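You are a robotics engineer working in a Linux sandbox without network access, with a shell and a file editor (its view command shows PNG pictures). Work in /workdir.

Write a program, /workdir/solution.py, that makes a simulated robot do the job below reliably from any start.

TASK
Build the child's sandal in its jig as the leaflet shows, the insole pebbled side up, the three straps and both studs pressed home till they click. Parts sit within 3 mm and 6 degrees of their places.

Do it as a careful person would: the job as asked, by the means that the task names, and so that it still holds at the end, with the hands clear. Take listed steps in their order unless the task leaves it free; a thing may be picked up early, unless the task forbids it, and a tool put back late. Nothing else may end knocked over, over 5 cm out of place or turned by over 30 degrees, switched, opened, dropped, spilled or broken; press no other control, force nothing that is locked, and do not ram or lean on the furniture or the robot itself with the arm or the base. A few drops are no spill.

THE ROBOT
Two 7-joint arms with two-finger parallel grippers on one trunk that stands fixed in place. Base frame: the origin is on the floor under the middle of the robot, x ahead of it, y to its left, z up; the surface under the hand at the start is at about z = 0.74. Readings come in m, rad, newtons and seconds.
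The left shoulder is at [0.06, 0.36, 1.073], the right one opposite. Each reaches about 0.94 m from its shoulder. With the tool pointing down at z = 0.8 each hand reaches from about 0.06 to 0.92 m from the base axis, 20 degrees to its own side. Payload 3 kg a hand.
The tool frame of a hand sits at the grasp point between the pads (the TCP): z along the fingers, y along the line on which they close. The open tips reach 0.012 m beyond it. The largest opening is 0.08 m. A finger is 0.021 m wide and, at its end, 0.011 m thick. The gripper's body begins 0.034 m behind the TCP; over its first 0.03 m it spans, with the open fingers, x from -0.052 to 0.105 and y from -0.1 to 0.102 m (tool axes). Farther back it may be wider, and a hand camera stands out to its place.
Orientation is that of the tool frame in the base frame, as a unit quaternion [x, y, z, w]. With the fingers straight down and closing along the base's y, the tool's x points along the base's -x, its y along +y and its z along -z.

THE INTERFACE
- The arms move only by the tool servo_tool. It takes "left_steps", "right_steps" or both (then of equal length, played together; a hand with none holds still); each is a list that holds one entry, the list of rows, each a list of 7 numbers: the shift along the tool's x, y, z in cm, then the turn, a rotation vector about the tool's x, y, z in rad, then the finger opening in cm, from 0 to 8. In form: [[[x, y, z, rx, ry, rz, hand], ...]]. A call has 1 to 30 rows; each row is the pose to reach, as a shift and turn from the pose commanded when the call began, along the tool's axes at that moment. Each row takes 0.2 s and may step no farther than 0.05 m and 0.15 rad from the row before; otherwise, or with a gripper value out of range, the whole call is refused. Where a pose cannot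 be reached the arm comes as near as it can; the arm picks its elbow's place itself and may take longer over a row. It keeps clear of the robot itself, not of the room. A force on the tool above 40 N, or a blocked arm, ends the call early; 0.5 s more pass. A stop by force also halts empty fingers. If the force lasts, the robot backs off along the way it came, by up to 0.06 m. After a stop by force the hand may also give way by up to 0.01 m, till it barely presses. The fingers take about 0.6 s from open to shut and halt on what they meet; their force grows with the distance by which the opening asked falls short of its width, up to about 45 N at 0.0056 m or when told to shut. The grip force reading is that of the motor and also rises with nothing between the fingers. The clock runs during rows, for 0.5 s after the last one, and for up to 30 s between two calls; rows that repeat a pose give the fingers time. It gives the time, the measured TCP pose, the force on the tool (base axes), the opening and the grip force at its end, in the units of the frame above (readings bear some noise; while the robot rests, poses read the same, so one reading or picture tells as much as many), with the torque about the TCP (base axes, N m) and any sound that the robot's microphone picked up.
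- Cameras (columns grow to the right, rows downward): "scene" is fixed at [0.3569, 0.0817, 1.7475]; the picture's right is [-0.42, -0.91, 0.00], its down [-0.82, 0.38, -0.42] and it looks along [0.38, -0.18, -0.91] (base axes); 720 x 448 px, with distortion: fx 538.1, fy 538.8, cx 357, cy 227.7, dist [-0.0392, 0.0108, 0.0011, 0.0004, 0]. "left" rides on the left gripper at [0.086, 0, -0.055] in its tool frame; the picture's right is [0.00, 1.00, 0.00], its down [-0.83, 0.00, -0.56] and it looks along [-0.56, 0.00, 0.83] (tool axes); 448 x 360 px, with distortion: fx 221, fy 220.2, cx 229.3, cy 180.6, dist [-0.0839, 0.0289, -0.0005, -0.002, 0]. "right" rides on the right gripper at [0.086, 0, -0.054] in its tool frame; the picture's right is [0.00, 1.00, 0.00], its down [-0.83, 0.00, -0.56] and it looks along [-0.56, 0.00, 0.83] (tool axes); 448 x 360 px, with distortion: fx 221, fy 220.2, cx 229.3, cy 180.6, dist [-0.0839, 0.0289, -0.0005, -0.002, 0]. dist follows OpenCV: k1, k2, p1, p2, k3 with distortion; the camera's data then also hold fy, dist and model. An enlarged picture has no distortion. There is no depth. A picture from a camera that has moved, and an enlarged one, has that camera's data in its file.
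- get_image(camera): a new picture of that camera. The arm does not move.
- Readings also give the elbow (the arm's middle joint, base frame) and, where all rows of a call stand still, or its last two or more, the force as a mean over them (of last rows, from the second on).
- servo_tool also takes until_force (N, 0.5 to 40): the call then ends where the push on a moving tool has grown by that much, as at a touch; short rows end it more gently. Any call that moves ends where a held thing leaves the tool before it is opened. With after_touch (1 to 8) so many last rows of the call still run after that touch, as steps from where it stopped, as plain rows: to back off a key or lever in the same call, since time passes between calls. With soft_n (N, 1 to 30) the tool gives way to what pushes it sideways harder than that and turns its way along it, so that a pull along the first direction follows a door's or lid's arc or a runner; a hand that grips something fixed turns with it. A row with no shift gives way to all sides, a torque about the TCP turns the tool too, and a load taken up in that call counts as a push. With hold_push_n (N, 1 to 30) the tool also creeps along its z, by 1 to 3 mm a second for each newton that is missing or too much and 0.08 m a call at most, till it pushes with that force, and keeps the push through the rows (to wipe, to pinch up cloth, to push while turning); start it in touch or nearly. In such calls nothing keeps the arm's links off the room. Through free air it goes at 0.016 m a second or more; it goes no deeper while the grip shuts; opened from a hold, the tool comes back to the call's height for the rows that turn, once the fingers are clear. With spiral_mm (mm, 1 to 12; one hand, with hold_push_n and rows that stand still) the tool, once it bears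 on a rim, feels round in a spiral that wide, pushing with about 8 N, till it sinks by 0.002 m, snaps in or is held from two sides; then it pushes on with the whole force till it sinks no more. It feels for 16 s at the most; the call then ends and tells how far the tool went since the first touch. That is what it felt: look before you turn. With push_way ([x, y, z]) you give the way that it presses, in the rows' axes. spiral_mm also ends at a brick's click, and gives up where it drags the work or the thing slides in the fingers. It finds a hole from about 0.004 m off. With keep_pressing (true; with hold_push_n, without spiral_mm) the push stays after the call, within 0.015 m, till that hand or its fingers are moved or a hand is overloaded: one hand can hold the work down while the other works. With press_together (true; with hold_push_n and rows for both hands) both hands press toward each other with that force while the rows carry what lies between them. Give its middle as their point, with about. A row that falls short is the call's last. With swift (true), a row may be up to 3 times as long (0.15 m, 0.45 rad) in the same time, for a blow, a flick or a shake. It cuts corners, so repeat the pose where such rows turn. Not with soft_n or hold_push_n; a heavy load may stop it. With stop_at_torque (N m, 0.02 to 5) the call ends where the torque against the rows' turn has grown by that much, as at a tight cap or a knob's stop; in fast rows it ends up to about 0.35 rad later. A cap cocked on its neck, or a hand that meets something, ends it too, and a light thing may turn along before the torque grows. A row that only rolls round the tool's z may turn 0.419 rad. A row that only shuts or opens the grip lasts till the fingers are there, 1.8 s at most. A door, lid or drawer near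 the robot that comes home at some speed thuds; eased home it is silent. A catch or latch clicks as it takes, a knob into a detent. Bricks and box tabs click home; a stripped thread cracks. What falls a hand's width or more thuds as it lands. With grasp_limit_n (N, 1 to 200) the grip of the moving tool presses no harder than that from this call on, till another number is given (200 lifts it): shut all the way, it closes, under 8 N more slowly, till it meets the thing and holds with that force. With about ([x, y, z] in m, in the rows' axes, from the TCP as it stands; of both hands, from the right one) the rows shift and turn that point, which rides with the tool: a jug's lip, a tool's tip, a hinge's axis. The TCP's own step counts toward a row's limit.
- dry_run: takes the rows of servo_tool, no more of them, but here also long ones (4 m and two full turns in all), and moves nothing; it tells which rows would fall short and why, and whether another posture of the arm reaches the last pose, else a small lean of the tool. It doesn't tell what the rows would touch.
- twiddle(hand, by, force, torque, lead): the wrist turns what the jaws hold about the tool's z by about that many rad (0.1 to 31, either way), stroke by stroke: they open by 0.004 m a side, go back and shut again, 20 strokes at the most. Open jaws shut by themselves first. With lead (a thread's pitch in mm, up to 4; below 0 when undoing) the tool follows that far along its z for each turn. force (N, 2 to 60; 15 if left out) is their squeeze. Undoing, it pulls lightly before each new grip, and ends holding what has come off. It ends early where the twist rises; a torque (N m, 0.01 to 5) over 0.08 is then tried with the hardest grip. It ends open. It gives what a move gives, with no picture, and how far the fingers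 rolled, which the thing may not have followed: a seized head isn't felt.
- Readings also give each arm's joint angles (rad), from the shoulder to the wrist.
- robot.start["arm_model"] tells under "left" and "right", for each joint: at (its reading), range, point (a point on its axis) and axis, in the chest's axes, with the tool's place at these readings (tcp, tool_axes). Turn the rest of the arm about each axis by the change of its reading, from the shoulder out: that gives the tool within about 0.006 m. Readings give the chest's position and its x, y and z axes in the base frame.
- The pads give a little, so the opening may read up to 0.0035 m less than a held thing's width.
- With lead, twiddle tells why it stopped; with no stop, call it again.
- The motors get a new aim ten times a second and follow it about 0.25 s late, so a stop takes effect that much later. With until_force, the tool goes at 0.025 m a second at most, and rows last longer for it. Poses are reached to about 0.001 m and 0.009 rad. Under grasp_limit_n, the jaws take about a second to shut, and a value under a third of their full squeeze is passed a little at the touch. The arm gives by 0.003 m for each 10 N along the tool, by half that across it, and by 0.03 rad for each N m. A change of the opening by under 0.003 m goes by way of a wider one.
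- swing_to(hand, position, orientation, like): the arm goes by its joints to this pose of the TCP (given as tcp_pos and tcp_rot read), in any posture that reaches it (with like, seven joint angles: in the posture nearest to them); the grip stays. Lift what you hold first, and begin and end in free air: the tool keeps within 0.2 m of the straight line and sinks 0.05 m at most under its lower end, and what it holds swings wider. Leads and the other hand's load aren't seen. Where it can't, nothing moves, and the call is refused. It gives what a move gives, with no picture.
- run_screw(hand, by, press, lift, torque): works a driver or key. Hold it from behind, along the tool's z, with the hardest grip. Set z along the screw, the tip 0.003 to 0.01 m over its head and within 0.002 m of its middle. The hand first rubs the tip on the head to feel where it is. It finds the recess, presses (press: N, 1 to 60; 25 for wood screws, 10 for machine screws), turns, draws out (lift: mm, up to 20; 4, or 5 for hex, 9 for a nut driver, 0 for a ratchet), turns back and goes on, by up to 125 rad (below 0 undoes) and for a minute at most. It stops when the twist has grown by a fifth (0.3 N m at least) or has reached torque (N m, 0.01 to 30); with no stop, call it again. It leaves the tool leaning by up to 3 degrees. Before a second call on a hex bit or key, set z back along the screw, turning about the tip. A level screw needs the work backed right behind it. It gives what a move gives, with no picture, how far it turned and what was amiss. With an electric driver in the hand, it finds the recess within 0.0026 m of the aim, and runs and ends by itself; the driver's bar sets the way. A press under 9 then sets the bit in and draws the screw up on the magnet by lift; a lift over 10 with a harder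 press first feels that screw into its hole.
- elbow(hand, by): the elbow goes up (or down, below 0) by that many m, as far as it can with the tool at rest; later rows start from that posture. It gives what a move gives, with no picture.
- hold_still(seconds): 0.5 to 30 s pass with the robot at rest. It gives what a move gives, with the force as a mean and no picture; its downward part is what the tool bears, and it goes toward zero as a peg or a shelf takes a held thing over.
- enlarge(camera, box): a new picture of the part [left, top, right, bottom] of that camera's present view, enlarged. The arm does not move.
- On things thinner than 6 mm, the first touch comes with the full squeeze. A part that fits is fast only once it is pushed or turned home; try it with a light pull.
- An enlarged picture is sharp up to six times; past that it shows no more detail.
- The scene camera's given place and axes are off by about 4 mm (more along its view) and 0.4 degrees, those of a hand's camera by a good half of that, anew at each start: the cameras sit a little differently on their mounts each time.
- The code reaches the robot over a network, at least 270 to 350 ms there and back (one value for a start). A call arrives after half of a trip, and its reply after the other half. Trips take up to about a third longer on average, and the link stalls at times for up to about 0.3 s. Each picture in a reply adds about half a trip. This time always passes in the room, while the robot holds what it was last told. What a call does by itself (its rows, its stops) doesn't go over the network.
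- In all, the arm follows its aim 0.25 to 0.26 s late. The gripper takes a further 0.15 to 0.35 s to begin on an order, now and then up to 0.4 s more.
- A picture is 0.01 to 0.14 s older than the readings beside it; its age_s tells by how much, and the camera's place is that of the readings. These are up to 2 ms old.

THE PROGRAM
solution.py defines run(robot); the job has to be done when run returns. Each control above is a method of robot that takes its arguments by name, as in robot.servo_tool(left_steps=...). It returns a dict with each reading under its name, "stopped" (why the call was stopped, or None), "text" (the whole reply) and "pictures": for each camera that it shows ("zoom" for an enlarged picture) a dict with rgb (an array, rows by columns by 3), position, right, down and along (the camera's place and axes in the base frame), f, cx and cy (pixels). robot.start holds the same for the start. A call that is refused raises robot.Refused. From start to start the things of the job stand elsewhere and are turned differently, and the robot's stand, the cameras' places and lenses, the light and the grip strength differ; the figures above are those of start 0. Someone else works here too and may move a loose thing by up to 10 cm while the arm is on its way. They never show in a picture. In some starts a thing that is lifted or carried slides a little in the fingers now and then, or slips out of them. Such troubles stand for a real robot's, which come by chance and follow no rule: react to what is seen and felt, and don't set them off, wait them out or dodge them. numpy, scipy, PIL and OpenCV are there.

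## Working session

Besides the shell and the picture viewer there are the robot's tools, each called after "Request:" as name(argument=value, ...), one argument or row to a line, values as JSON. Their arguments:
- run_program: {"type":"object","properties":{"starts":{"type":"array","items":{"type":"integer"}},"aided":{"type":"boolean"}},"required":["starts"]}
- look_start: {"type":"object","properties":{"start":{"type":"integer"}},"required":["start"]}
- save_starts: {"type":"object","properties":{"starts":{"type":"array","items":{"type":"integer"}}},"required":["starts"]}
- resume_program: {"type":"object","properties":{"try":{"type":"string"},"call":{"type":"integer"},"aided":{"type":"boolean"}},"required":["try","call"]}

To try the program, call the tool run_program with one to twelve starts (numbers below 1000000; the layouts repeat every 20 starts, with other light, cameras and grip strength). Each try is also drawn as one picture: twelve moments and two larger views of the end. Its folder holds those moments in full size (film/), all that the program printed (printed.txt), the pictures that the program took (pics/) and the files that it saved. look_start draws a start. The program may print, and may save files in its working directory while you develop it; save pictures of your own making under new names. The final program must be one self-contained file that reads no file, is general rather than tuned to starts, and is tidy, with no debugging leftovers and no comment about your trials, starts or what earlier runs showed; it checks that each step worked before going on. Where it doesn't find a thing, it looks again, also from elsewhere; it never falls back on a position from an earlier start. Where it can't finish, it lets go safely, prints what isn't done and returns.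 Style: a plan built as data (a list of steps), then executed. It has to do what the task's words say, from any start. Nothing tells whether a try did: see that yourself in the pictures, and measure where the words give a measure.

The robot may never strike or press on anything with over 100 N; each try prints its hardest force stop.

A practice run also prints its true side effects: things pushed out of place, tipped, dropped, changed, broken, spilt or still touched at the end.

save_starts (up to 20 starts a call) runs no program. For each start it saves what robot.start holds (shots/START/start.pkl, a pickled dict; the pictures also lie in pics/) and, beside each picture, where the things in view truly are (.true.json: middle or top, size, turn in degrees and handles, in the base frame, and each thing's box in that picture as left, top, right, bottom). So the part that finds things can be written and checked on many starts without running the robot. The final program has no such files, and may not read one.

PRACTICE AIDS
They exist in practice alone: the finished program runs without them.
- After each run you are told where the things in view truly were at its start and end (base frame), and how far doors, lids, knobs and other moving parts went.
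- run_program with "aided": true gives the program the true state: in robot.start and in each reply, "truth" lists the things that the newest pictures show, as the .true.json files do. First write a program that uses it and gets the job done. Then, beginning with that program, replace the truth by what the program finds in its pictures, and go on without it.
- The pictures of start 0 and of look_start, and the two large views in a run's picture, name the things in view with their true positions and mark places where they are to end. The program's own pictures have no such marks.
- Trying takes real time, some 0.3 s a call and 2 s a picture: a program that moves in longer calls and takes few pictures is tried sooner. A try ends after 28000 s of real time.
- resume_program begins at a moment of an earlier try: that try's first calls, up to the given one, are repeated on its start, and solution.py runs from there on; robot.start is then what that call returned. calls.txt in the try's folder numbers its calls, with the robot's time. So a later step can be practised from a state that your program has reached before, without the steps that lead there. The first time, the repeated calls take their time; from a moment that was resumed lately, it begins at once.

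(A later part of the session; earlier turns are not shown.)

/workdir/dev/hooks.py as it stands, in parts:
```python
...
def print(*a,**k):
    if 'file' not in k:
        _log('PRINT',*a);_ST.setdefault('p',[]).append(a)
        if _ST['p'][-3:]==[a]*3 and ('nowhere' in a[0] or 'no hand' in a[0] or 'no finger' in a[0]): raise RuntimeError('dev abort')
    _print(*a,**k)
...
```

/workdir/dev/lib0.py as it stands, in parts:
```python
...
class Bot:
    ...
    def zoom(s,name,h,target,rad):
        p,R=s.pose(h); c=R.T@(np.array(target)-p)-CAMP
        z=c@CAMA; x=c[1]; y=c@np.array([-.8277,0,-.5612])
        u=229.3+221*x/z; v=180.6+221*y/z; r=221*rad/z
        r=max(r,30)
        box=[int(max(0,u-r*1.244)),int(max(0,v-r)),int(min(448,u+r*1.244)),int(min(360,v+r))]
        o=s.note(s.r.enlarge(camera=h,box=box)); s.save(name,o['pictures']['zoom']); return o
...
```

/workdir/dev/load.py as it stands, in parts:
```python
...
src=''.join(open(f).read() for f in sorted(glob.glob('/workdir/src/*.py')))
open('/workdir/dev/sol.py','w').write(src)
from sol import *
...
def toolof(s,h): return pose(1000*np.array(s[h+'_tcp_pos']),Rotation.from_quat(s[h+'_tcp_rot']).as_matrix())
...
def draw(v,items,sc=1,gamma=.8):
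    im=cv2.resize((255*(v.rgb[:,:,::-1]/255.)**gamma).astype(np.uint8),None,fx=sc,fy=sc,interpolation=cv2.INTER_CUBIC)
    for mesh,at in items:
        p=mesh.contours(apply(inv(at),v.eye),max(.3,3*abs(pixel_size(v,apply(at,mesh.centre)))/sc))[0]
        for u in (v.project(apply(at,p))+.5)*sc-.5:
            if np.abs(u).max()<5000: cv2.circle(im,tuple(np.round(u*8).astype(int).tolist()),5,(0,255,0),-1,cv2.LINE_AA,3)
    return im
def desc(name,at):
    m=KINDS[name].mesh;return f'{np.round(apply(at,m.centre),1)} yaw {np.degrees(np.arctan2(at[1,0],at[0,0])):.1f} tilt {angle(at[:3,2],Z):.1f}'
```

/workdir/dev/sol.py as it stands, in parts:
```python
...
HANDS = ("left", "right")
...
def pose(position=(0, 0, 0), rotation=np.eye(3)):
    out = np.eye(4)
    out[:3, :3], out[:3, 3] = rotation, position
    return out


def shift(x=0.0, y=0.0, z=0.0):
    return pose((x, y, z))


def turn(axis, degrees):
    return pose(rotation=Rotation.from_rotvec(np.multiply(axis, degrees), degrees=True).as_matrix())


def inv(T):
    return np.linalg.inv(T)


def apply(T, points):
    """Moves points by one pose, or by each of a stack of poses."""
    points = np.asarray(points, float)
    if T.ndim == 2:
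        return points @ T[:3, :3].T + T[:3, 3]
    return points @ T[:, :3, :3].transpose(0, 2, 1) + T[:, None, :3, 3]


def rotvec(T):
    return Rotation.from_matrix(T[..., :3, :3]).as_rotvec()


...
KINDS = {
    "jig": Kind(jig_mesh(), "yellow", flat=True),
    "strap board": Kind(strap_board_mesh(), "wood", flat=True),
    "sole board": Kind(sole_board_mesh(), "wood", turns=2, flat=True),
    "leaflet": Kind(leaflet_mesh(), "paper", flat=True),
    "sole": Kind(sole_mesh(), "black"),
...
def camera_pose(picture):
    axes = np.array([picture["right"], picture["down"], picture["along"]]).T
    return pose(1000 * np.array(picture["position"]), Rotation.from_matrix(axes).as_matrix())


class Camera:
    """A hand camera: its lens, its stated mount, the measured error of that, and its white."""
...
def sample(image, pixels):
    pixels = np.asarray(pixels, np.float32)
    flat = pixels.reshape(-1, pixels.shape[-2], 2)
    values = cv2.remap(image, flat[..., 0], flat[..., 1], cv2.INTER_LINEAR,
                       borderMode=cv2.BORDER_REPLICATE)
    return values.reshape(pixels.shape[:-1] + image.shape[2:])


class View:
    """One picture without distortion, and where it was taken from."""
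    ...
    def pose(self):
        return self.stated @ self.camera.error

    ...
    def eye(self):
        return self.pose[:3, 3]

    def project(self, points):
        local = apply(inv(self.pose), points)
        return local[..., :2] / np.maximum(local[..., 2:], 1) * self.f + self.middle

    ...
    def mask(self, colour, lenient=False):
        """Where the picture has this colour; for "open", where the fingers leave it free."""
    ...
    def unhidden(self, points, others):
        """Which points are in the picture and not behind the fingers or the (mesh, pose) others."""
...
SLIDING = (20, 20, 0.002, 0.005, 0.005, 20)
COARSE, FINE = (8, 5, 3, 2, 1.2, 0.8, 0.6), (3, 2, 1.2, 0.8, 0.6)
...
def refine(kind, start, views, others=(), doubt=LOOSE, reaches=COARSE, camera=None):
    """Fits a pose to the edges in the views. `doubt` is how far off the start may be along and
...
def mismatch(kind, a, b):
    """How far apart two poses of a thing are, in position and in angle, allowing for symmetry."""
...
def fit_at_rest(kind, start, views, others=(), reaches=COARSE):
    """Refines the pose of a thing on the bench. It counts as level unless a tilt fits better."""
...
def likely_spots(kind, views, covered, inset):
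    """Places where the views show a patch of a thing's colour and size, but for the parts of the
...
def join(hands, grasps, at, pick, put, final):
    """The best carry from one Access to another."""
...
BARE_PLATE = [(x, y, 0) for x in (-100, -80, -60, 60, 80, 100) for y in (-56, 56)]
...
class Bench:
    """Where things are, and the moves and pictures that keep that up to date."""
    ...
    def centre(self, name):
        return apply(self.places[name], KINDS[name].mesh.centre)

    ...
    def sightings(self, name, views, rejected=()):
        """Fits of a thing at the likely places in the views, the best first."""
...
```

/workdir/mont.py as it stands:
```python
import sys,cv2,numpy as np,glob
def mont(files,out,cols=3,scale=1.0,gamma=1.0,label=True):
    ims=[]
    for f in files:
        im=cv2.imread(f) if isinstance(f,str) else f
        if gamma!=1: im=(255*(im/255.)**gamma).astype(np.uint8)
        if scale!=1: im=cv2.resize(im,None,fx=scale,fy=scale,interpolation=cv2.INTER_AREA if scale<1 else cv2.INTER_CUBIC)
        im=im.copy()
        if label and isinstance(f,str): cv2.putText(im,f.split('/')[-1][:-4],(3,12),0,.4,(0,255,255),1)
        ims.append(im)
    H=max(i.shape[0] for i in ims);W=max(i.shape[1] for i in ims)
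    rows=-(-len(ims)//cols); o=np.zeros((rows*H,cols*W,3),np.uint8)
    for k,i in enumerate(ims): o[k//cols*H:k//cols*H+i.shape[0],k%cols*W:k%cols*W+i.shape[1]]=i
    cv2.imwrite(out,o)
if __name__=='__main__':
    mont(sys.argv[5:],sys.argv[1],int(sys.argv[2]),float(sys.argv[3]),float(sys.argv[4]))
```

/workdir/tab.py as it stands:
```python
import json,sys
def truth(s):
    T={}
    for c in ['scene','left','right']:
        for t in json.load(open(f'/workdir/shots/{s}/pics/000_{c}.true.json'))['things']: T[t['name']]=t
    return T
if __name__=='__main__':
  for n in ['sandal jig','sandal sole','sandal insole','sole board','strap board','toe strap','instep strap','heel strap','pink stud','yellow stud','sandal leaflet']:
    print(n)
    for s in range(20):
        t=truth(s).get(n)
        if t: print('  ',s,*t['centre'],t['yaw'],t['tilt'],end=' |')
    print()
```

```bash
cd /workdir/dev && export OMP_NUM_THREADS=1 OPENBLAS_NUM_THREADS=1 && cat > r108.py <<'E'
from load import *
import json,os
np.set_printoptions(precision=2,suppress=True,linewidth=200)
def setup(run='046_start108',s=108):
    d=pickle.load(open(f'/workdir/shots/{s}/start.pkl','rb'))
    class R: start=d
    b=Bench(R)
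    def view(n,h):
        p=f'/workdir/runs/{run}/pics/{n:03d}_zoom'
        pic=json.load(open(p+'.json'));pic['rgb']=cv2.imread(p+'.png')[:,:,::-1].copy()
        cam=b.hands[h].camera
        return View(cam,pic,camera_pose(pic)@inv(cam.stated_mount),80)
    return b,view
if __name__=='__main__':
    b,view=setup();jig=KINDS['jig']
    print([h.camera.white for h in b.hands])
    vs=[view(2,0),view(4,1)]
    fits=b.sightings('jig',vs)
    for f in fits: print(desc('jig',f.pose),f.grades)
    at=fits[0].pose
    views=[view(n,0) for n in (8,9,12,13,16,17,19,20,23,24)]
    starts=[at@turn(Z,a) for a in (0,180)]
    ff=[fit_at_rest(jig,a,views[2::3]) for a in starts]
    for f in ff: print('start',desc('jig',f.pose),f.grades)
    st=max(ff,key=lambda f:f.grade)
    fit=refine(jig,st.pose,views,(),SLIDING,COARSE+FINE[2:],b.hands[0].camera)
    print(desc('jig',fit.pose),fit.grades,b.hands[0].camera.error[:3,3],np.degrees(rotvec(b.hands[0].camera.error)))
    mont([draw(v,[(jig.mesh,at)]) for v in vs]+[draw(v,[(jig.mesh,fit.pose)]) for v in views],'/workdir/pics/s108b.png',4,1.0)
    for v in views: print(np.median(sample(v.rgb,v.project(apply(fit.pose,BARE_PLATE)))[v.unhidden(apply(fit.pose,BARE_PLATE),())],0), v.mask(jig.colour,True).mean())
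    print(jig.colour)
E
python3 r108.py
```

```text
[array([110., 112., 105.]), array([109.5, 102. ,  95. ])]
[564.2 -40.1 752. ] yaw 0.0 tilt 0.0 [0.7482469950670362, 0.18080541772244982]
[564.2 -40.1 752. ] yaw 0.0 tilt 0.0 [0.7482469950670362, 0.18080541772244982]
[ 408.9 -415.3  752. ] yaw -172.1 tilt 0.0 [0.024692251096413168]
[ 382.6 -383.1  752. ] yaw 119.9 tilt 0.0 [0.0]
start [565.7 -34.6 752. ] yaw -2.3 tilt 0.0 [0.10126793582908597, 0.4715812891194385, 0.44269728100676375]
start [565.3 -39.6 752. ] yaw 178.7 tilt 0.0 [0.24310794758868082, 0.2342119312117807, 0.26240386905517693]
[565.1 -40.9 752. ] yaw -180.0 tilt 0.0 [0.28272026790376537, 0.23748868559937814, 0.26983174409041155, 0.2218680455988416, 0.24709732926366496, 0.254716777091687, 0.19556374707445393, 0.3240206581671665, 0.297928582200712, 0.3163624314362559] [ 1.89  1.9  -1.35] [-0.18 -0.08  0.07]
[106. 111. 101.] 0.27036986
[ 96. 101.  94.] 0.25889117
[130.  137.5 134. ] 0.22088239
[155. 164. 160.] 0.26560006
[116.  124.  120.5] 0.27657995
[137.  145.5 143. ] 0.3551414
[102. 106.  99.] 0.14671662
[ 98.5 104.   95. ] 0.31025538
[191. 202. 199.] 0.2875536
[127. 133. 123.] 0.31092876
yellow
```

View /workdir/pics/s108b.png

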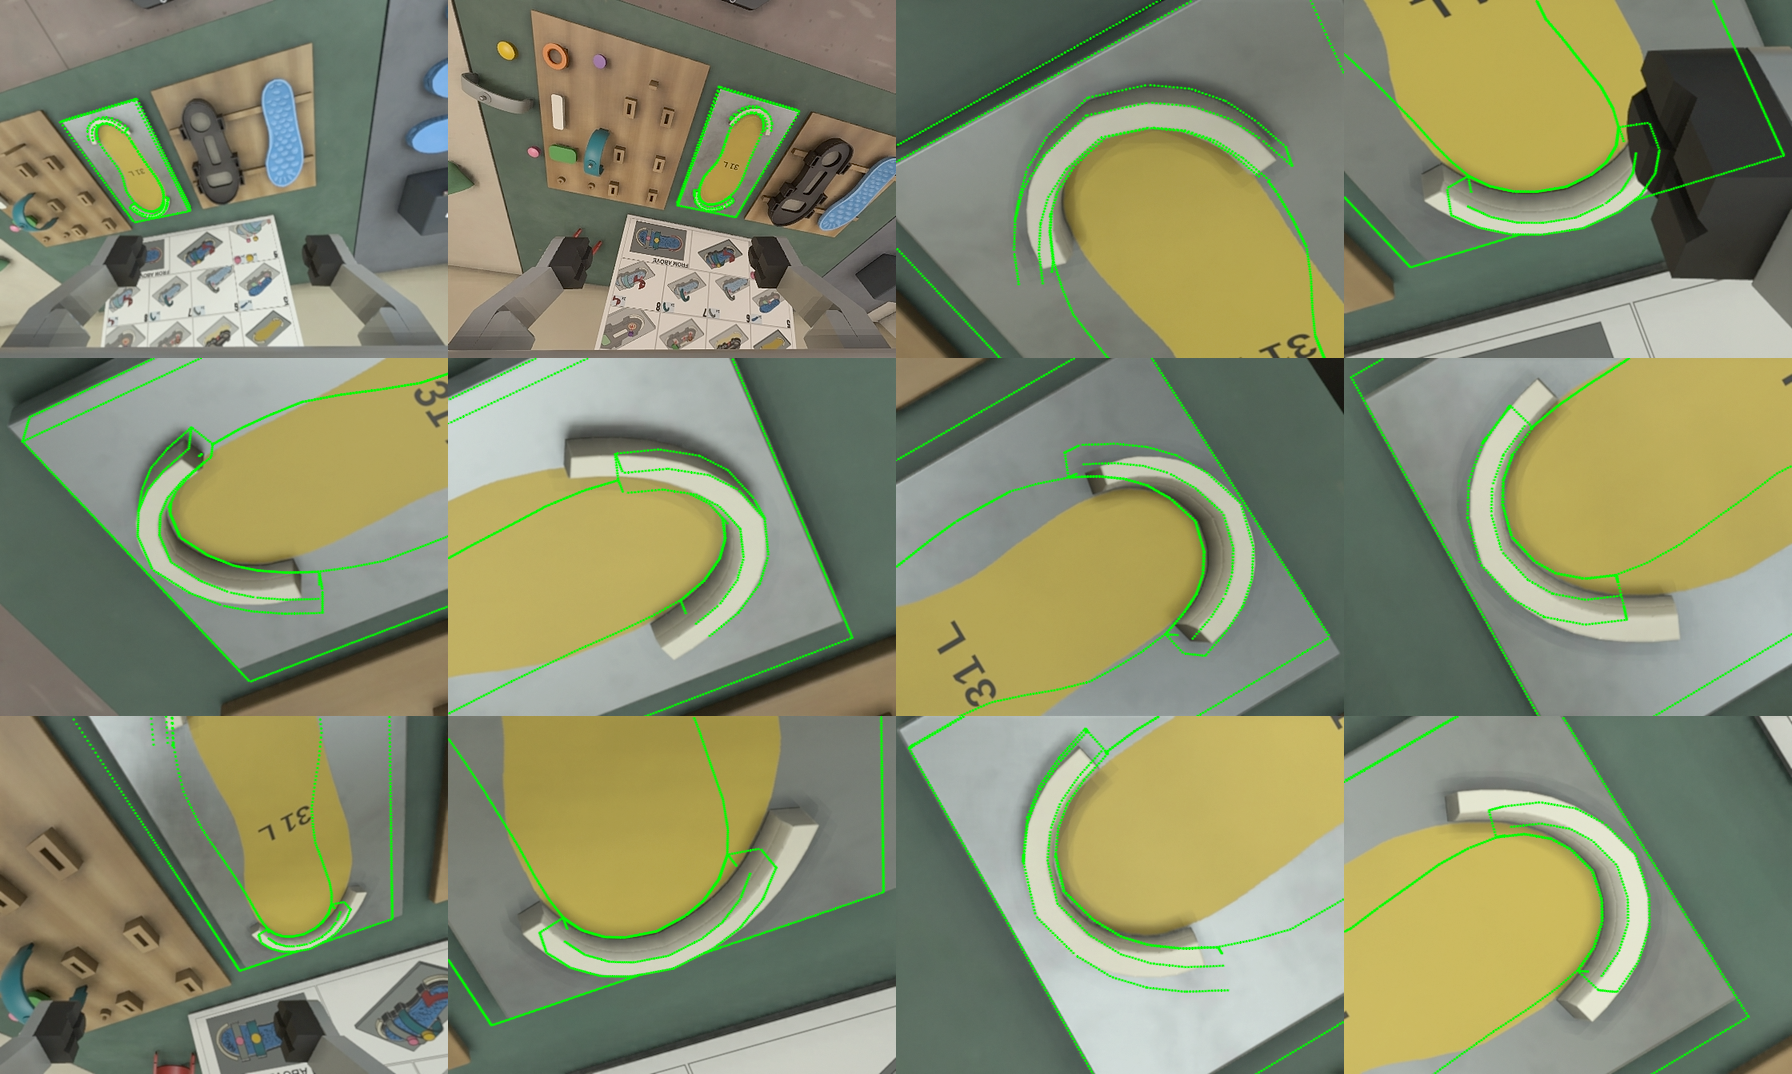

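```bash
cd /workdir/dev && export OMP_NUM_THREADS=1 OPENBLAS_NUM_THREADS=1 && cp -r ../src src_bak_046 && cat > cal1.py <<'E'
from load import *
import json,os
np.set_printoptions(precision=2,suppress=True,linewidth=200)
d=pickle.load(open('/workdir/shots/108/start.pkl','rb'))
MOUNT={h:inv(toolof(d,h))@camera_pose(d['pictures'][h]) for h in HANDS}
def pic(p):
    x=json.load(open(p+'.json'));x['rgb']=cv2.imread(p+'.png')[:,:,::-1].copy();return x
def setup(r):
    b=Bench(type('R',(),{'start':d}))
    for h in b.hands:
        p=pic(f'{r}/pics/000_{h.side}');h.camera=Camera(p,camera_pose(p)@inv(MOUNT[h.side]),80)
    Z_=sorted(glob.glob(r+'/pics/*zoom.json'),key=lambda s:int(os.path.basename(s).split('_')[0]))
    def view(k,h):
        p=pic(Z_[k][:-5]);cam=b.hands[h].camera
        return View(cam,p,camera_pose(p)@inv(cam.stated_mount),80)
    return b,view,len(Z_)
def runs(*pats):
    return [r for p in pats for r in sorted(glob.glob(f'/workdir/runs/{p}_start*'))]
jig=KINDS['jig']
def med(f): return np.median([g or 0 for g in f.grades])
if __name__=='__main__':
  for r in runs(*sys.argv[1:]):
    b,view,n=setup(r)
    fits=b.sightings('jig',[view(0,0),view(1,1)]);at=fits[0].pose
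    out=f'{os.path.basename(r):13s} rough {fits[0].grade:.2f} yaw {np.degrees(np.arctan2(at[1,0],at[0,0])):.0f}'
    for h in (0,1):
        if n<12+10*h or (h and '108' in r): break
        views=[view(2+10*h+k,h) for k in range(10)];cam=b.hands[h].camera
        res=[];t=time.time()
        for a in (0,180):
            cam.error=np.eye(4)
            s=fit_at_rest(jig,at@turn(Z,a),views[2::3])
            cam.error=np.eye(4)
            f=refine(jig,at@turn(Z,a),views,(),SLIDING,COARSE+FINE[2:],cam)
            cam.error=np.eye(4)
            g=refine(jig,s.pose,views,(),SLIDING,COARSE+FINE[2:],cam)
            res.append((s.grade,med(f),med(g),g.pose,mismatch(jig,f.pose,g.pose)[0],cam.error))
        best=max(res,key=lambda x:x[2]);at=best[3]
        out+=' | '+' / '.join(f'{x[0]:.2f} {x[1]:.2f} {x[2]:.2f}' for x in res)+f' d{best[4]:.2f} e{np.linalg.norm(best[5][:3,3]):.1f}'
    print(out,flush=True)
E
(python3 cal1.py 046 035 > cal_a.txt 2>&1 &) ; python3 cal1.py 045 036 > cal_b.txt 2>&1; sleep 5; cat cal_a.txt cal_b.txt
```

```text
Traceback (most recent call last):
  File "/workdir/dev/cal1.py", line 1, in <module>
    from load import *
  File "/workdir/dev/load.py", line 8, in <module>
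    Builder.note=lambda s,*a:None
    ^^^^^^^
NameError: name 'Builder' is not defined
045_start100  rough 0.74 yaw -0 | 0.28 0.76 0.76 / 0.19 0.20 0.18 d0.00 e3.9 | 0.30 0.73 0.73 / 0.19 0.18 0.26 d0.00 e5.2
045_start101  rough 0.57 yaw 0 | 0.31 0.72 0.72 / 0.16 0.20 0.27 d0.00 e1.8 | 0.48 0.76 0.76 / 0.22 0.20 0.29 d0.00 e4.0
045_start92   rough 0.71 yaw 0 | 0.36 0.73 0.72 / 0.17 0.20 0.18 d0.00 e3.5 | 0.47 0.74 0.75 / 0.20 0.24 0.23 d0.00 e2.9
045_start93   rough 0.51 yaw 0 | 0.35 0.69 0.69 / 0.16 0.17 0.17 d0.00 e2.3 | 0.54 0.78 0.79 / 0.20 0.26 0.21 d0.00 e1.9
045_start94   rough 0.27 yaw -46 | 0.00 0.00 0.00 / 0.00 0.00 0.00 d0.00 e0.0 | 0.00 0.00 0.00 / 0.00 0.00 0.00 d0.00 e0.0
045_start95   rough 0.39 yaw 0 | 0.23 0.73 0.73 / 0.13 0.17 0.17 d0.00 e4.4 | 0.44 0.76 0.76 / 0.17 0.22 0.20 d0.00 e3.1
045_start96   rough 0.60 yaw -0 | 0.35 0.75 0.75 / 0.16 0.19 0.17 d0.00 e4.1 | 0.27 0.74 0.74 / 0.22 0.23 0.20 d0.00 e3.4
045_start97   rough 0.77 yaw 0 | 0.65 0.75 0.75 / 0.24 0.21 0.16 d0.00 e0.7 | 0.50 0.74 0.74 / 0.17 0.21 0.22 d0.02 e1.1
045_start98   rough 0.40 yaw 0 | 0.33 0.78 0.78 / 0.18 0.21 0.25 d0.00 e1.2 | 0.39 0.71 0.71 / 0.21 0.20 0.26 d0.00 e2.0
045_start99   rough 0.49 yaw 1 | 0.37 0.72 0.72 / 0.19 0.18 0.18 d0.03 e1.7 | 0.57 0.69 0.68 / 0.17 0.21 0.18 d0.01 e2.1
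036_start102  rough 0.54 yaw -0 | 0.37 0.74 0.74 / 0.17 0.17 0.17 d0.00 e3.4 | 0.44 0.77 0.77 / 0.19 0.23 0.21 d0.01 e2.4
036_start83   rough 0.78 yaw 0 | 0.33 0.73 0.73 / 0.15 0.19 0.20 d0.00 e2.7 | 0.31 0.78 0.77 / 0.19 0.25 0.22 d0.00 e2.7
036_start84   rough 0.72 yaw 0 | 0.33 0.75 0.74 / 0.20 0.19 0.19 d0.00 e4.1 | 0.43 0.73 0.74 / 0.17 0.20 0.21 d0.01 e2.6
036_start85   rough 0.71 yaw -0 | 0.23 0.69 0.69 / 0.21 0.23 0.22 d0.01 e3.1 | 0.36 0.74 0.74 / 0.20 0.22 0.18 d0.01 e3.7
036_start86   rough 0.61 yaw 0 | 0.27 0.74 0.73 / 0.13 0.25 0.21 d0.00 e6.2 | 0.35 0.75 0.75 / 0.16 0.22 0.18 d0.00 e4.4
036_start87   rough 0.48 yaw 1 | 0.35 0.73 0.73 / 0.18 0.18 0.17 d0.00 e2.2 | 0.54 0.75 0.76 / 0.19 0.24 0.20 d0.00 e2.2
036_start88   rough 0.65 yaw -0 | 0.49 0.71 0.71 / 0.23 0.23 0.26 d0.01 e4.9 | 0.57 0.78 0.78 / 0.14 0.24 0.24 d0.00 e1.0
036_start89   rough 0.39 yaw 0 | 0.40 0.74 0.74 / 0.17 0.20 0.21 d0.00 e0.6 | 0.32 0.76 0.76 / 0.19 0.20 0.32 d0.00 e1.8
036_start90   rough 0.45 yaw -0 | 0.28 0.72 0.72 / 0.19 0.16 0.16 d0.00 e3.6 | 0.20 0.76 0.76 / 0.18 0.21 0.19 d0.04 e8.8
036_start91   rough 0.28 yaw -179 | 0.13 0.18 0.19 / 0.17 0.73 0.73 d0.01 e6.6 | 0.29 0.72 0.72 / 0.19 0.21 0.18 d0.02 e3.8
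```

```bash
cd /workdir/dev && export OMP_NUM_THREADS=1 OPENBLAS_NUM_THREADS=1 && cat > r94.py <<'E'
from cal1 import *
r='/workdir/runs/045_start94'
b,view,n=setup(r)
print(sorted(os.listdir(r+'/pics'))[6:30:2])
for k in range(6):
    v=view(k,k%2);print(k,v.f,v.eye)
vs=[view(0,0),view(1,1)]
print([h.camera.white for h in b.hands])
fits=b.sightings('jig',vs)
for f in fits: print(desc('jig',f.pose),f.grades,f.grade)
true=shift(615,15,752)@pose(-jig.mesh.centre*(1,1,0))@shift(z=-jig.mesh.centre[2])
f=fit_at_rest(jig,true,vs);print('true',desc('jig',f.pose),f.grades)
print(likely_spots(jig,vs,[],b.inset))
ims=[draw(v,[(jig.mesh,fits[0].pose)]) for v in vs]+[cv2.cvtColor((255*v.mask('yellow')).astype(np.uint8),cv2.COLOR_GRAY2BGR) for v in vs]
mont(ims,'/workdir/pics/s94.png',2,1.5)
E
python3 r94.py; head -12 ../runs/045_start94/calls.txt; python3 cal1.py 046 035 > cal_a.txt 2>&1; cat cal_a.txt
```

```text
['002_zoom.json', '004_zoom.json', '008_zoom.json', '009_zoom.json', '012_zoom.json', '013_zoom.json', '016_zoom.json', '017_zoom.json', '019_zoom.json', '020_zoom.json', '023_zoom.json', '024_zoom.json']
0 206.1 [ 396.7  191.8 1094.1]
1 206.1 [ 397.2 -191.3 1094.9]
2 906.6 [422.   74.5 937. ]
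3 787.6 [422.   74.5 937. ]
4 1277.8 [ 716.9  278.5 1061.8]
5 1293.0 [ 716.8  278.5 1061.9]
[array([176., 165., 152.]), array([131., 120., 108.])]
[ 707.7 -574.   752. ] yaw -45.8 tilt 0.0 [0.26550990027914323] 0.26550990027914323
[615.6  15.4 752. ] yaw -178.3 tilt 0.0 [0.27981165186247503, 0.25979719093208076] 0.2648008061646793
[615.6  15.4 752. ] yaw -178.3 tilt 0.0 [0.27981165186247503, 0.25979719093208076] 0.2648008061646793
[ 721.4 -577.2  752. ] yaw 148.4 tilt 0.0 [0.18141485154486509] 0.18141485154486509
[ 674.  -454.1  752. ] yaw -91.1 tilt 0.0 [0.03360190917655328] 0.03360190917655328
[ 611.6 -456.7  752. ] yaw 129.7 tilt 0.0 [0.023741502950362252] 0.023741502950362252
true [615.2  15.6 752. ] yaw 0.1 tilt 0.0 [0.28042252734312406, 0.1821281377107193]
[[ 634.     18.    748.05]
 [ 670.   -528.    748.05]
 [ 547.   -339.    748.05]
 [ 676.   -285.    748.05]]
1 1.4 s swing_to
2 1.8 s enlarge
3 3.5 s swing_to
4 3.8 s enlarge
5 10.4 s swing_to
6 12.4 s swing_to
7 12.8 s enlarge
8 13.3 s enlarge
9 17.2 s swing_to
10 17.5 s enlarge
11 18.1 s enlarge
12 23.2 s swing_to
046_start103  rough 0.55 yaw -0 | 0.21 0.70 0.70 / 0.18 0.19 0.23 d0.00 e3.1 | 0.42 0.77 0.77 / 0.22 0.23 0.22 d0.00 e1.4
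046_start104  rough 0.66 yaw -0 | 0.35 0.70 0.69 / 0.16 0.17 0.18 d0.02 e2.2 | 0.39 0.76 0.76 / 0.16 0.21 0.21 d0.00 e2.4
046_start105  rough 0.31 yaw 0 | 0.27 0.70 0.70 / 0.14 0.22 0.21 d0.00 e1.6 | 0.34 0.75 0.76 / 0.16 0.23 0.18 d0.00 e2.9
046_start106  rough 0.40 yaw -0 | 0.40 0.74 0.73 / 0.16 0.21 0.27 d0.00 e2.3 | 0.28 0.76 0.76 / 0.16 0.23 0.20 d0.00 e4.7
046_start107  rough 0.67 yaw -0 | 0.18 0.67 0.67 / 0.12 0.17 0.16 d0.01 e6.1 | 0.41 0.76 0.77 / 0.22 0.22 0.20 d0.00 e1.8
046_start108  rough 0.32 yaw 0 | 0.22 0.73 0.73 / 0.24 0.26 0.26 d0.00 e1.7
046_start109  rough 0.39 yaw -0 | 0.41 0.70 0.70 / 0.17 0.24 0.25 d0.01 e4.2 | 0.24 0.75 0.75 / 0.22 0.22 0.25 d0.00 e4.0
046_start110  rough 0.70 yaw 0 | 0.33 0.71 0.71 / 0.18 0.18 0.17 d0.01 e3.4 | 0.34 0.78 0.78 / 0.21 0.23 0.23 d0.00 e4.4
046_start111  rough 0.65 yaw -0 | 0.44 0.72 0.71 / 0.20 0.16 0.16 d0.02 e2.3 | 0.30 0.72 0.72 / 0.17 0.22 0.20 d0.01 e3.8
046_start122  rough 0.42 yaw -1 | 0.32 0.68 0.68 / 0.14 0.18 0.20 d0.00 e4.6 | 0.29 0.73 0.73 / 0.16 0.20 0.18 d0.01 e5.0
035_start72   rough 0.29 yaw -0 | 0.32 0.76 0.76 / 0.17 0.18 0.28 d0.01 e4.2 | 0.26 0.75 0.75 / 0.16 0.20 0.19 d0.00 e6.3
035_start74   rough 0.53 yaw -0 | 0.21 0.69 0.69 / 0.18 0.21 0.20 d0.01 e3.5 | 0.56 0.77 0.77 / 0.16 0.24 0.21 d0.00 e2.1
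035_start75   rough 0.78 yaw 0 | 0.40 0.77 0.77 / 0.20 0.20 0.20 d0.01 e1.6 | 0.33 0.74 0.74 / 0.18 0.22 0.18 d0.01 e3.3
035_start76   rough 0.73 yaw -0 | 0.39 0.76 0.76 / 0.18 0.20 0.20 d0.01 e1.9 | 0.52 0.71 0.71 / 0.21 0.23 0.21 d0.00 e1.9
035_start77   rough 0.72 yaw -0 | 0.29 0.73 0.73 / 0.19 0.18 0.16 d0.01 e4.5 | 0.33 0.77 0.77 / 0.21 0.24 0.22 d0.01 e4.3
035_start78   rough 0.69 yaw 0 | 0.35 0.74 0.74 / 0.18 0.19 0.19 d0.01 e3.3 | 0.33 0.72 0.72 / 0.18 0.21 0.25 d0.01 e2.3
035_start79   rough 0.65 yaw -0 | 0.30 0.77 0.77 / 0.14 0.19 0.15 d0.00 e5.0 | 0.37 0.73 0.73 / 0.14 0.20 0.19 d0.00 e3.7
035_start80   rough 0.49 yaw -0 | 0.30 0.74 0.75 / 0.20 0.20 0.17 d0.00 e2.3 | 0.21 0.71 0.71 / 0.15 0.18 0.28 d0.01 e1.5
035_start81   rough 0.77 yaw 0 | 0.28 0.71 0.71 / 0.21 0.18 0.20 d0.00 e1.2 | 0.22 0.75 0.75 / 0.18 0.19 0.26 d0.00 e3.2
035_start82   rough 0.68 yaw 0 | 0.32 0.65 0.66 / 0.20 0.17 0.16 d0.01 e3.6 | 0.60 0.74 0.74 / 0.17 0.19 0.18 d0.00 e2.6
```

View /workdir/pics/s94.png

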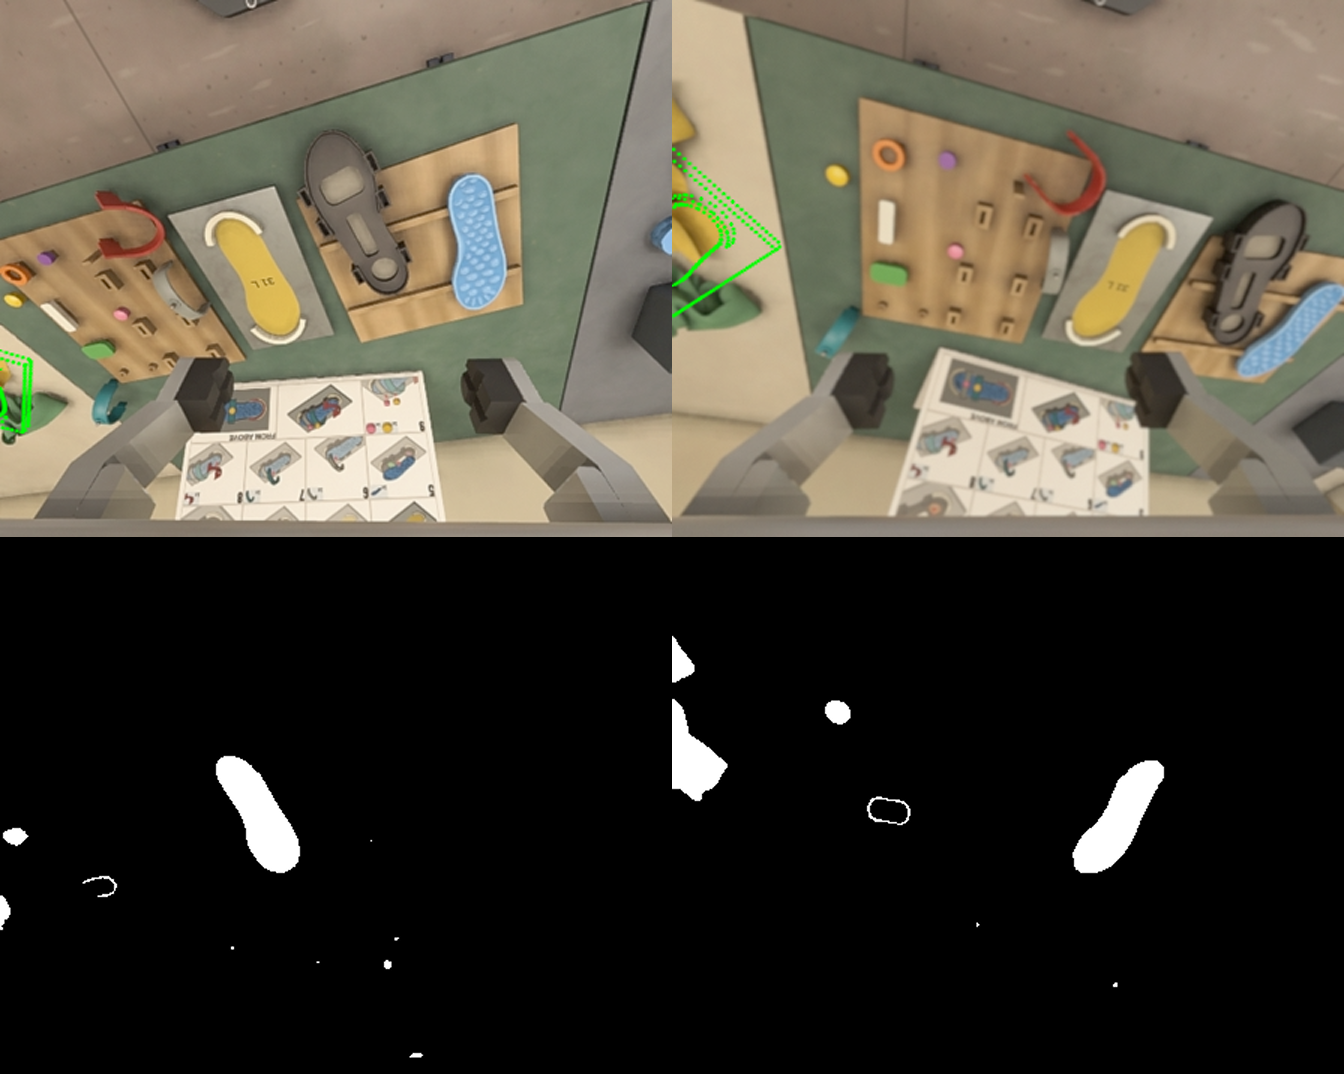

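```bash
cd /workdir/dev && export OMP_NUM_THREADS=1 OPENBLAS_NUM_THREADS=1 && sed -i "s#^open('/workdir/dev/sol.py','w').write(src)#if open('/workdir/dev/sol.py').read()!=src: open('/workdir/dev/sol.py','w').write(src)#" load.py && cat > cal2.py <<'E'
from cal1 import *
R=[r for r in sorted(glob.glob('/workdir/runs/0[2-4]*_start*')) if os.path.exists(r+'/pics/002_zoom.json') and os.path.exists(r+'/pics/004_zoom.json')]
seen=set();Q=[]
for r in R[::-1]:
    s=int(r.split('start')[-1]);p=json.load(open(r+'/pics/002_zoom.json'))
    if s in seen or abs(p['position'][0]-.397)>.01 or p['f']>210: continue
    seen.add(s);Q.append((s,r))
JIG={}
for s in range(20):
    for f in glob.glob(f'/workdir/shots/{s}/pics/*.true.json'):
        t=json.load(open(f));t=t if isinstance(t,list) else t.get('things',t)
        for x in t:
            if x.get('name')=='sandal jig': JIG[s]=1000*np.array(x['middle'])
if __name__=='__main__':
  for s,r in Q[int(sys.argv[1])::2]:
    b,view,n=setup(r);out=f'{s:4d}';t=time.time()
    for h in (0,1):
        fits=b.sightings('jig',[view(h,h)])
        ok=[np.linalg.norm((apply(f.pose,jig.mesh.centre)-JIG[s%20])[:2])<20 for f in fits]
        good=[f for f,o in zip(fits,ok) if o];bad=[f.grade for f,o in zip(fits,ok) if not o]
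        out+=' | '+(f'true {good[0].grade:.2f} yaw {np.degrees(np.arctan2(good[0].pose[1,0],good[0].pose[0,0])):5.0f} off {np.linalg.norm((apply(good[0].pose,jig.mesh.centre)-JIG[s%20])[:2]):4.1f}' if good else 'NONE')+f' false {max(bad,default=0):.2f}'
    print(out,f'{time.time()-t:.1f}s',flush=True)
E
python3 -c "
import json,glob
print(open(glob.glob('/workdir/shots/0/pics/*scene.true.json')[0]).read()[:400])"; python3 -c "import cal2;print(len(cal2.Q),len(cal2.JIG))"; (python3 cal2.py 0 > cal_a.txt 2>&1 &) ; python3 cal2.py 1 > cal_b.txt 2>&1; sleep 8; sort -n cal_a.txt cal_b.txt
```

```text
{"time_s": 0.0, "things": [{"name": "sandal jig", "centre": [0.765, 0.015, 0.751], "size": [0.14, 0.25, 0.022], "yaw": -90.0, "tilt": 0, "foot_top_z": [0.74, 0.762], "box": [245, 195, 358, 331]}, {"name": "sandal sole", "centre": [0.703, 0.195, 0.769], "size": [0.091, 0.208, 0.022], "yaw": -76.0, "tilt": 0, "foot_top_z": [0.758, 0.78], "box": [184, 274, 260, 348]}, {"name": "heel ring", "centre": 
                                                         ~^^^^^^^^^^
                                                         ~^^^^^^^^^^
    if x.get('name')=='sandal jig': JIG[s]=1000*np.array(x['middle'])
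    if x.get('name')=='sandal jig': JIG[s]=1000*np.array(x['middle'])
  File "/workdir/dev/cal2.py", line 13, in <module>
  File "/workdir/dev/cal2.py", line 13, in <module>
KeyError: 'middle'
KeyError: 'middle'
Traceback (most recent call last):
Traceback (most recent call last):
Traceback (most recent call last):
  File "<string>", line 1, in <module>
    import cal2;print(len(cal2.Q),len(cal2.JIG))
    ^^^^^^^^^^^
  File "/workdir/dev/cal2.py", line 13, in <module>
    if x.get('name')=='sandal jig': JIG[s]=1000*np.array(x['middle'])
                                                         ~^^^^^^^^^^
KeyError: 'middle'
```

```bash
cd /workdir/dev && export OMP_NUM_THREADS=1 OPENBLAS_NUM_THREADS=1 && sed -i "s/x\['middle'\]/x['centre']/" cal2.py; python3 -c "import cal2;print(len(cal2.Q),len(cal2.JIG))"; (python3 cal2.py 0 > cal_a.txt 2>&1 &) ; python3 cal2.py 1 > cal_b.txt 2>&1; sleep 8; sort -n cal_a.txt cal_b.txt
```

```text
98 20
   2 | true 0.82 yaw    -0 off  2.4 false 0.04 | true 0.86 yaw    -0 off  5.3 false 0.33 2.7s
   4 | true 0.76 yaw     0 off  1.7 false 0.05 | true 0.85 yaw     0 off  2.2 false 0.28 3.0s
   7 | true 0.85 yaw     0 off  3.4 false 0.37 | true 0.82 yaw     0 off  2.8 false 0.26 2.7s
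   9 | true 0.73 yaw    -0 off  4.8 false 0.00 | true 0.83 yaw    -0 off  4.0 false 0.10 1.8s
  12 | true 0.79 yaw     0 off  2.6 false 0.02 | true 0.81 yaw     0 off  1.9 false 0.00 3.0s
  15 | true 0.75 yaw     0 off  2.3 false 0.02 | true 0.68 yaw     0 off  4.5 false 0.24 2.3s
  16 | true 0.83 yaw     0 off  3.2 false 0.25 | true 0.69 yaw     0 off  7.2 false 0.23 2.3s
  19 | true 0.78 yaw     0 off  1.9 false 0.03 | true 0.80 yaw    -0 off  4.9 false 0.25 2.8s
  20 | true 0.79 yaw     0 off  2.6 false 0.30 | true 0.79 yaw     0 off  3.5 false 0.23 2.2s
  21 | true 0.74 yaw    -0 off  4.4 false 0.02 | true 0.81 yaw    -0 off  0.9 false 0.00 1.9s
  22 | true 0.58 yaw    -0 off  2.8 false 0.06 | true 0.83 yaw     0 off  3.6 false 0.30 2.7s
  23 | true 0.79 yaw    -0 off  4.3 false 0.00 | true 0.73 yaw    -0 off  5.3 false 0.26 2.7s
  24 | true 0.81 yaw     0 off  3.3 false 0.05 | true 0.75 yaw    -0 off  4.2 false 0.29 3.0s
  25 | true 0.86 yaw     0 off  0.5 false 0.23 | true 0.80 yaw    -0 off  4.4 false 0.19 2.3s
  27 | true 0.84 yaw     0 off  4.0 false 0.36 | true 0.79 yaw    -0 off  6.7 false 0.33 3.0s
  28 | true 0.65 yaw     0 off  1.9 false 0.02 | true 0.74 yaw    -0 off  4.2 false 0.01 2.7s
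  29 | true 0.78 yaw    -0 off  2.6 false 0.00 | true 0.86 yaw     0 off  1.2 false 0.01 1.8s
  30 | true 0.76 yaw     0 off  5.4 false 0.32 | true 0.71 yaw     0 off  9.5 false 0.20 2.8s
  31 | true 0.63 yaw     0 off  5.4 false 0.30 | true 0.80 yaw    -0 off  1.8 false 0.25 2.4s
  32 | true 0.75 yaw    -0 off  2.0 false 0.00 | true 0.81 yaw    -0 off  3.2 false 0.00 2.6s
  33 | true 0.81 yaw     0 off  3.3 false 0.06 | true 0.77 yaw    -0 off  4.6 false 0.19 3.3s
  34 | true 0.71 yaw     0 off  3.1 false 0.03 | true 0.74 yaw    -0 off  3.1 false 0.30 2.7s
  35 | true 0.81 yaw    -0 off  1.5 false 0.00 | true 0.77 yaw     0 off  3.3 false 0.29 1.9s
  36 | true 0.84 yaw     0 off  3.3 false 0.32 | true 0.88 yaw    -0 off  2.8 false 0.26 2.3s
  37 | true 0.79 yaw     0 off  2.6 false 0.31 | true 0.82 yaw     0 off  0.7 false 0.27 2.4s
  38 | true 0.79 yaw    -0 off  1.7 false 0.35 | true 0.73 yaw    -0 off  5.0 false 0.34 3.0s
  39 | true 0.62 yaw     0 off  3.9 false 0.00 | true 0.82 yaw    -0 off  3.0 false 0.28 2.3s
  40 | true 0.79 yaw    -0 off  0.9 false 0.32 | true 0.79 yaw    -0 off  5.9 false 0.28 2.3s
  41 | true 0.68 yaw    -0 off  5.9 false 0.00 | true 0.79 yaw     0 off  3.0 false 0.01 2.0s
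  42 | true 0.74 yaw     0 off  5.9 false 0.04 | true 0.81 yaw     0 off  3.8 false 0.28 2.9s
  43 | true 0.71 yaw     0 off  3.6 false 0.00 | true 0.83 yaw     0 off  2.8 false 0.22 2.8s
  44 | true 0.76 yaw     0 off  2.3 false 0.05 | true 0.81 yaw    -0 off  1.0 false 0.26 2.6s
  45 | true 0.84 yaw     0 off  2.4 false 0.22 | true 0.66 yaw    -0 off  9.9 false 0.22 2.3s
  46 | true 0.74 yaw    -0 off  1.9 false 0.00 | true 0.77 yaw    -0 off  6.1 false 0.25 2.2s
  47 | true 0.77 yaw     0 off  5.4 false 0.35 | true 0.80 yaw    -0 off  3.7 false 0.26 2.3s
  48 | true 0.80 yaw     0 off  5.4 false 0.02 | true 0.73 yaw     0 off  4.5 false 0.00 2.3s
  49 | true 0.83 yaw     0 off  5.2 false 0.00 | true 0.89 yaw    -0 off  2.0 false 0.09 1.9s
  50 | true 0.63 yaw    -0 off  6.1 false 0.29 | true 0.73 yaw    -1 off  3.6 false 0.23 2.3s
  51 | true 0.84 yaw    -0 off  2.3 false 0.29 | true 0.82 yaw    -0 off  6.2 false 0.24 2.7s
  52 | true 0.71 yaw    -0 off  5.3 false 0.00 | true 0.75 yaw    -0 off  3.5 false 0.00 2.2s
  53 | true 0.80 yaw     0 off  4.1 false 0.06 | true 0.77 yaw    -0 off  5.0 false 0.20 3.5s
  54 | true 0.68 yaw    -0 off  3.1 false 0.02 | true 0.63 yaw     0 off  2.9 false 0.20 2.4s
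  55 | true 0.77 yaw    -0 off  2.9 false 0.00 | true 0.69 yaw    -0 off  6.3 false 0.24 1.9s
  56 | true 0.83 yaw    -0 off  6.3 false 0.27 | true 0.77 yaw     0 off  2.3 false 0.23 2.3s
  57 | true 0.77 yaw    -0 off  5.6 false 0.25 | true 0.82 yaw     0 off  3.5 false 0.25 2.7s
  58 | true 0.79 yaw    -0 off  1.1 false 0.30 | true 0.81 yaw     0 off  2.4 false 0.29 3.3s
  59 | true 0.82 yaw     0 off  2.2 false 0.02 | true 0.76 yaw     0 off  3.2 false 0.22 2.4s
  60 | true 0.76 yaw    -0 off  6.2 false 0.34 | true 0.79 yaw     0 off  3.2 false 0.28 2.1s
  61 | true 0.75 yaw     0 off  1.9 false 0.00 | true 0.80 yaw     0 off  4.4 false 0.00 2.1s
  62 | true 0.70 yaw    -0 off  1.9 false 0.06 | true 0.79 yaw     0 off  4.0 false 0.28 3.0s
  63 | true 0.60 yaw    -0 off  2.4 false 0.00 | true 0.86 yaw    -0 off  4.1 false 0.29 2.4s
  64 | true 0.80 yaw    -0 off  0.5 false 0.05 | true 0.81 yaw    -0 off  6.7 false 0.29 2.7s
  65 | true 0.90 yaw     0 off  3.0 false 0.32 | true 0.74 yaw     0 off  6.2 false 0.20 2.4s
  66 | true 0.70 yaw    -0 off  5.3 false 0.02 | true 0.87 yaw     0 off  6.1 false 0.18 2.7s
  67 | true 0.84 yaw     0 off  4.7 false 0.19 | true 0.61 yaw    -1 off  8.3 false 0.27 2.9s
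  68 | true 0.63 yaw     0 off  4.1 false 0.00 | true 0.83 yaw    -0 off  3.3 false 0.00 1.8s
  69 | true 0.62 yaw    -0 off  7.0 false 0.00 | true 0.86 yaw    -0 off  2.2 false 0.00 1.8s
  70 | true 0.85 yaw     0 off  6.9 false 0.22 | true 0.80 yaw     0 off  0.7 false 0.23 2.6s
  71 | true 0.75 yaw     0 off  4.6 false 0.28 | true 0.81 yaw     0 off  2.5 false 0.24 3.1s
  72 | true 0.65 yaw     0 off  5.4 false 0.06 | true 0.58 yaw     0 off  2.0 false 0.00 2.6s
  73 | true 0.73 yaw    -0 off  1.6 false 0.04 | true 0.81 yaw     0 off  2.0 false 0.28 3.1s
  74 | true 0.79 yaw    -0 off  5.4 false 0.02 | true 0.81 yaw    -0 off  1.4 false 0.25 2.6s
  75 | true 0.80 yaw     0 off  2.6 false 0.00 | true 0.78 yaw     0 off  3.1 false 0.23 2.7s
  76 | true 0.84 yaw    -0 off  2.5 false 0.35 | true 0.85 yaw     0 off  1.1 false 0.25 2.2s
  77 | true 0.78 yaw    -0 off  4.8 false 0.33 | true 0.76 yaw     0 off  2.7 false 0.24 2.2s
  78 | true 0.79 yaw    -0 off  0.9 false 0.32 | true 0.81 yaw     0 off  3.6 false 0.03 2.6s
  79 | true 0.76 yaw    -0 off  1.7 false 0.02 | true 0.80 yaw    -0 off  3.2 false 0.30 2.3s
  80 | true 0.80 yaw    -0 off  3.3 false 0.30 | true 0.77 yaw     0 off  0.4 false 0.26 2.2s
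  81 | true 0.80 yaw     0 off  1.4 false 0.00 | true 0.77 yaw     0 off  2.1 false 0.00 2.4s
  82 | true 0.78 yaw     0 off  2.6 false 0.06 | true 0.73 yaw    -0 off  0.6 false 0.25 2.7s
  83 | true 0.78 yaw     0 off  3.4 false 0.00 | true 0.83 yaw     0 off  2.7 false 0.31 2.9s
  85 | true 0.83 yaw    -0 off  2.1 false 0.25 | true 0.79 yaw    -0 off  1.6 false 0.19 2.6s
  86 | true 0.73 yaw    -0 off  5.1 false 0.02 | true 0.70 yaw     0 off  3.2 false 0.21 2.4s
  87 | true 0.77 yaw     0 off  4.4 false 0.36 | true 0.88 yaw    -0 off  0.8 false 0.29 2.7s
  88 | true 0.66 yaw    -0 off  0.3 false 0.00 | true 0.73 yaw    -0 off  1.8 false 0.03 2.0s
  89 | true 0.70 yaw     0 off  4.8 false 0.00 | true 0.83 yaw     0 off  3.1 false 0.05 2.1s
  90 | true 0.73 yaw    -0 off  3.4 false 0.28 | true 0.62 yaw    -1 off  0.3 false 0.18 2.6s
  91 | true 0.63 yaw     0 off  9.1 false 0.24 | true 0.76 yaw     0 off  2.5 false 0.20 3.6s
  92 | true 0.76 yaw    -0 off  5.7 false 0.03 | true 0.82 yaw     0 off  4.1 false 0.00 2.6s
  93 | true 0.78 yaw     0 off  2.6 false 0.05 | true 0.86 yaw    -0 off  1.8 false 0.20 2.8s
  94 | true 0.61 yaw     0 off  4.6 false 0.02 | true 0.73 yaw     0 off  3.5 false 0.24 2.7s
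  95 | true 0.80 yaw     0 off  4.4 false 0.00 | true 0.83 yaw     0 off  2.1 false 0.25 2.6s
  96 | true 0.84 yaw     0 off  1.9 false 0.28 | true 0.81 yaw     0 off  3.7 false 0.26 2.5s
  97 | true 0.77 yaw    -0 off  3.5 false 0.30 | true 0.81 yaw     0 off  3.5 false 0.24 2.6s
  98 | true 0.79 yaw     0 off  3.9 false 0.39 | true 0.77 yaw    -0 off  4.3 false 0.04 2.7s
  99 | true 0.82 yaw     0 off  1.4 false 0.02 | true 0.75 yaw     0 off  4.5 false 0.24 3.0s
 100 | true 0.81 yaw    -0 off  0.9 false 0.30 | true 0.76 yaw     0 off  2.2 false 0.22 2.1s
 101 | true 0.81 yaw    -0 off  5.1 false 0.00 | true 0.83 yaw     0 off  3.9 false 0.01 2.2s
 102 | true 0.78 yaw    -0 off  3.2 false 0.05 | true 0.85 yaw    -0 off  4.8 false 0.33 2.7s
 103 | true 0.66 yaw     0 off  1.9 false 0.00 | true 0.86 yaw     0 off  1.7 false 0.28 2.8s
 104 | true 0.75 yaw    -0 off  1.2 false 0.04 | true 0.84 yaw    -0 off  3.7 false 0.29 3.1s
 105 | true 0.69 yaw     0 off  3.1 false 0.35 | true 0.76 yaw    -0 off  6.8 false 0.19 2.4s
 106 | true 0.75 yaw     0 off  2.1 false 0.00 | true 0.75 yaw     0 off  2.7 false 0.19 2.1s
 107 | true 0.66 yaw    -0 off  3.8 false 0.34 | true 0.84 yaw    -0 off  4.7 false 0.30 2.9s
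 108 | true 0.68 yaw     0 off  2.4 false 0.00 | true 0.74 yaw    -0 off  5.0 false 0.02 2.1s
 110 | true 0.72 yaw    -0 off  3.0 false 0.28 | true 0.86 yaw    -0 off  3.2 false 0.24 2.7s
 111 | true 0.78 yaw    -0 off  5.8 false 0.24 | true 0.74 yaw    -0 off  5.5 false 0.24 3.1s
 122 | true 0.64 yaw    -0 off  4.6 false 0.03 | true 0.78 yaw     0 off  5.4 false 0.22 3.0s
```

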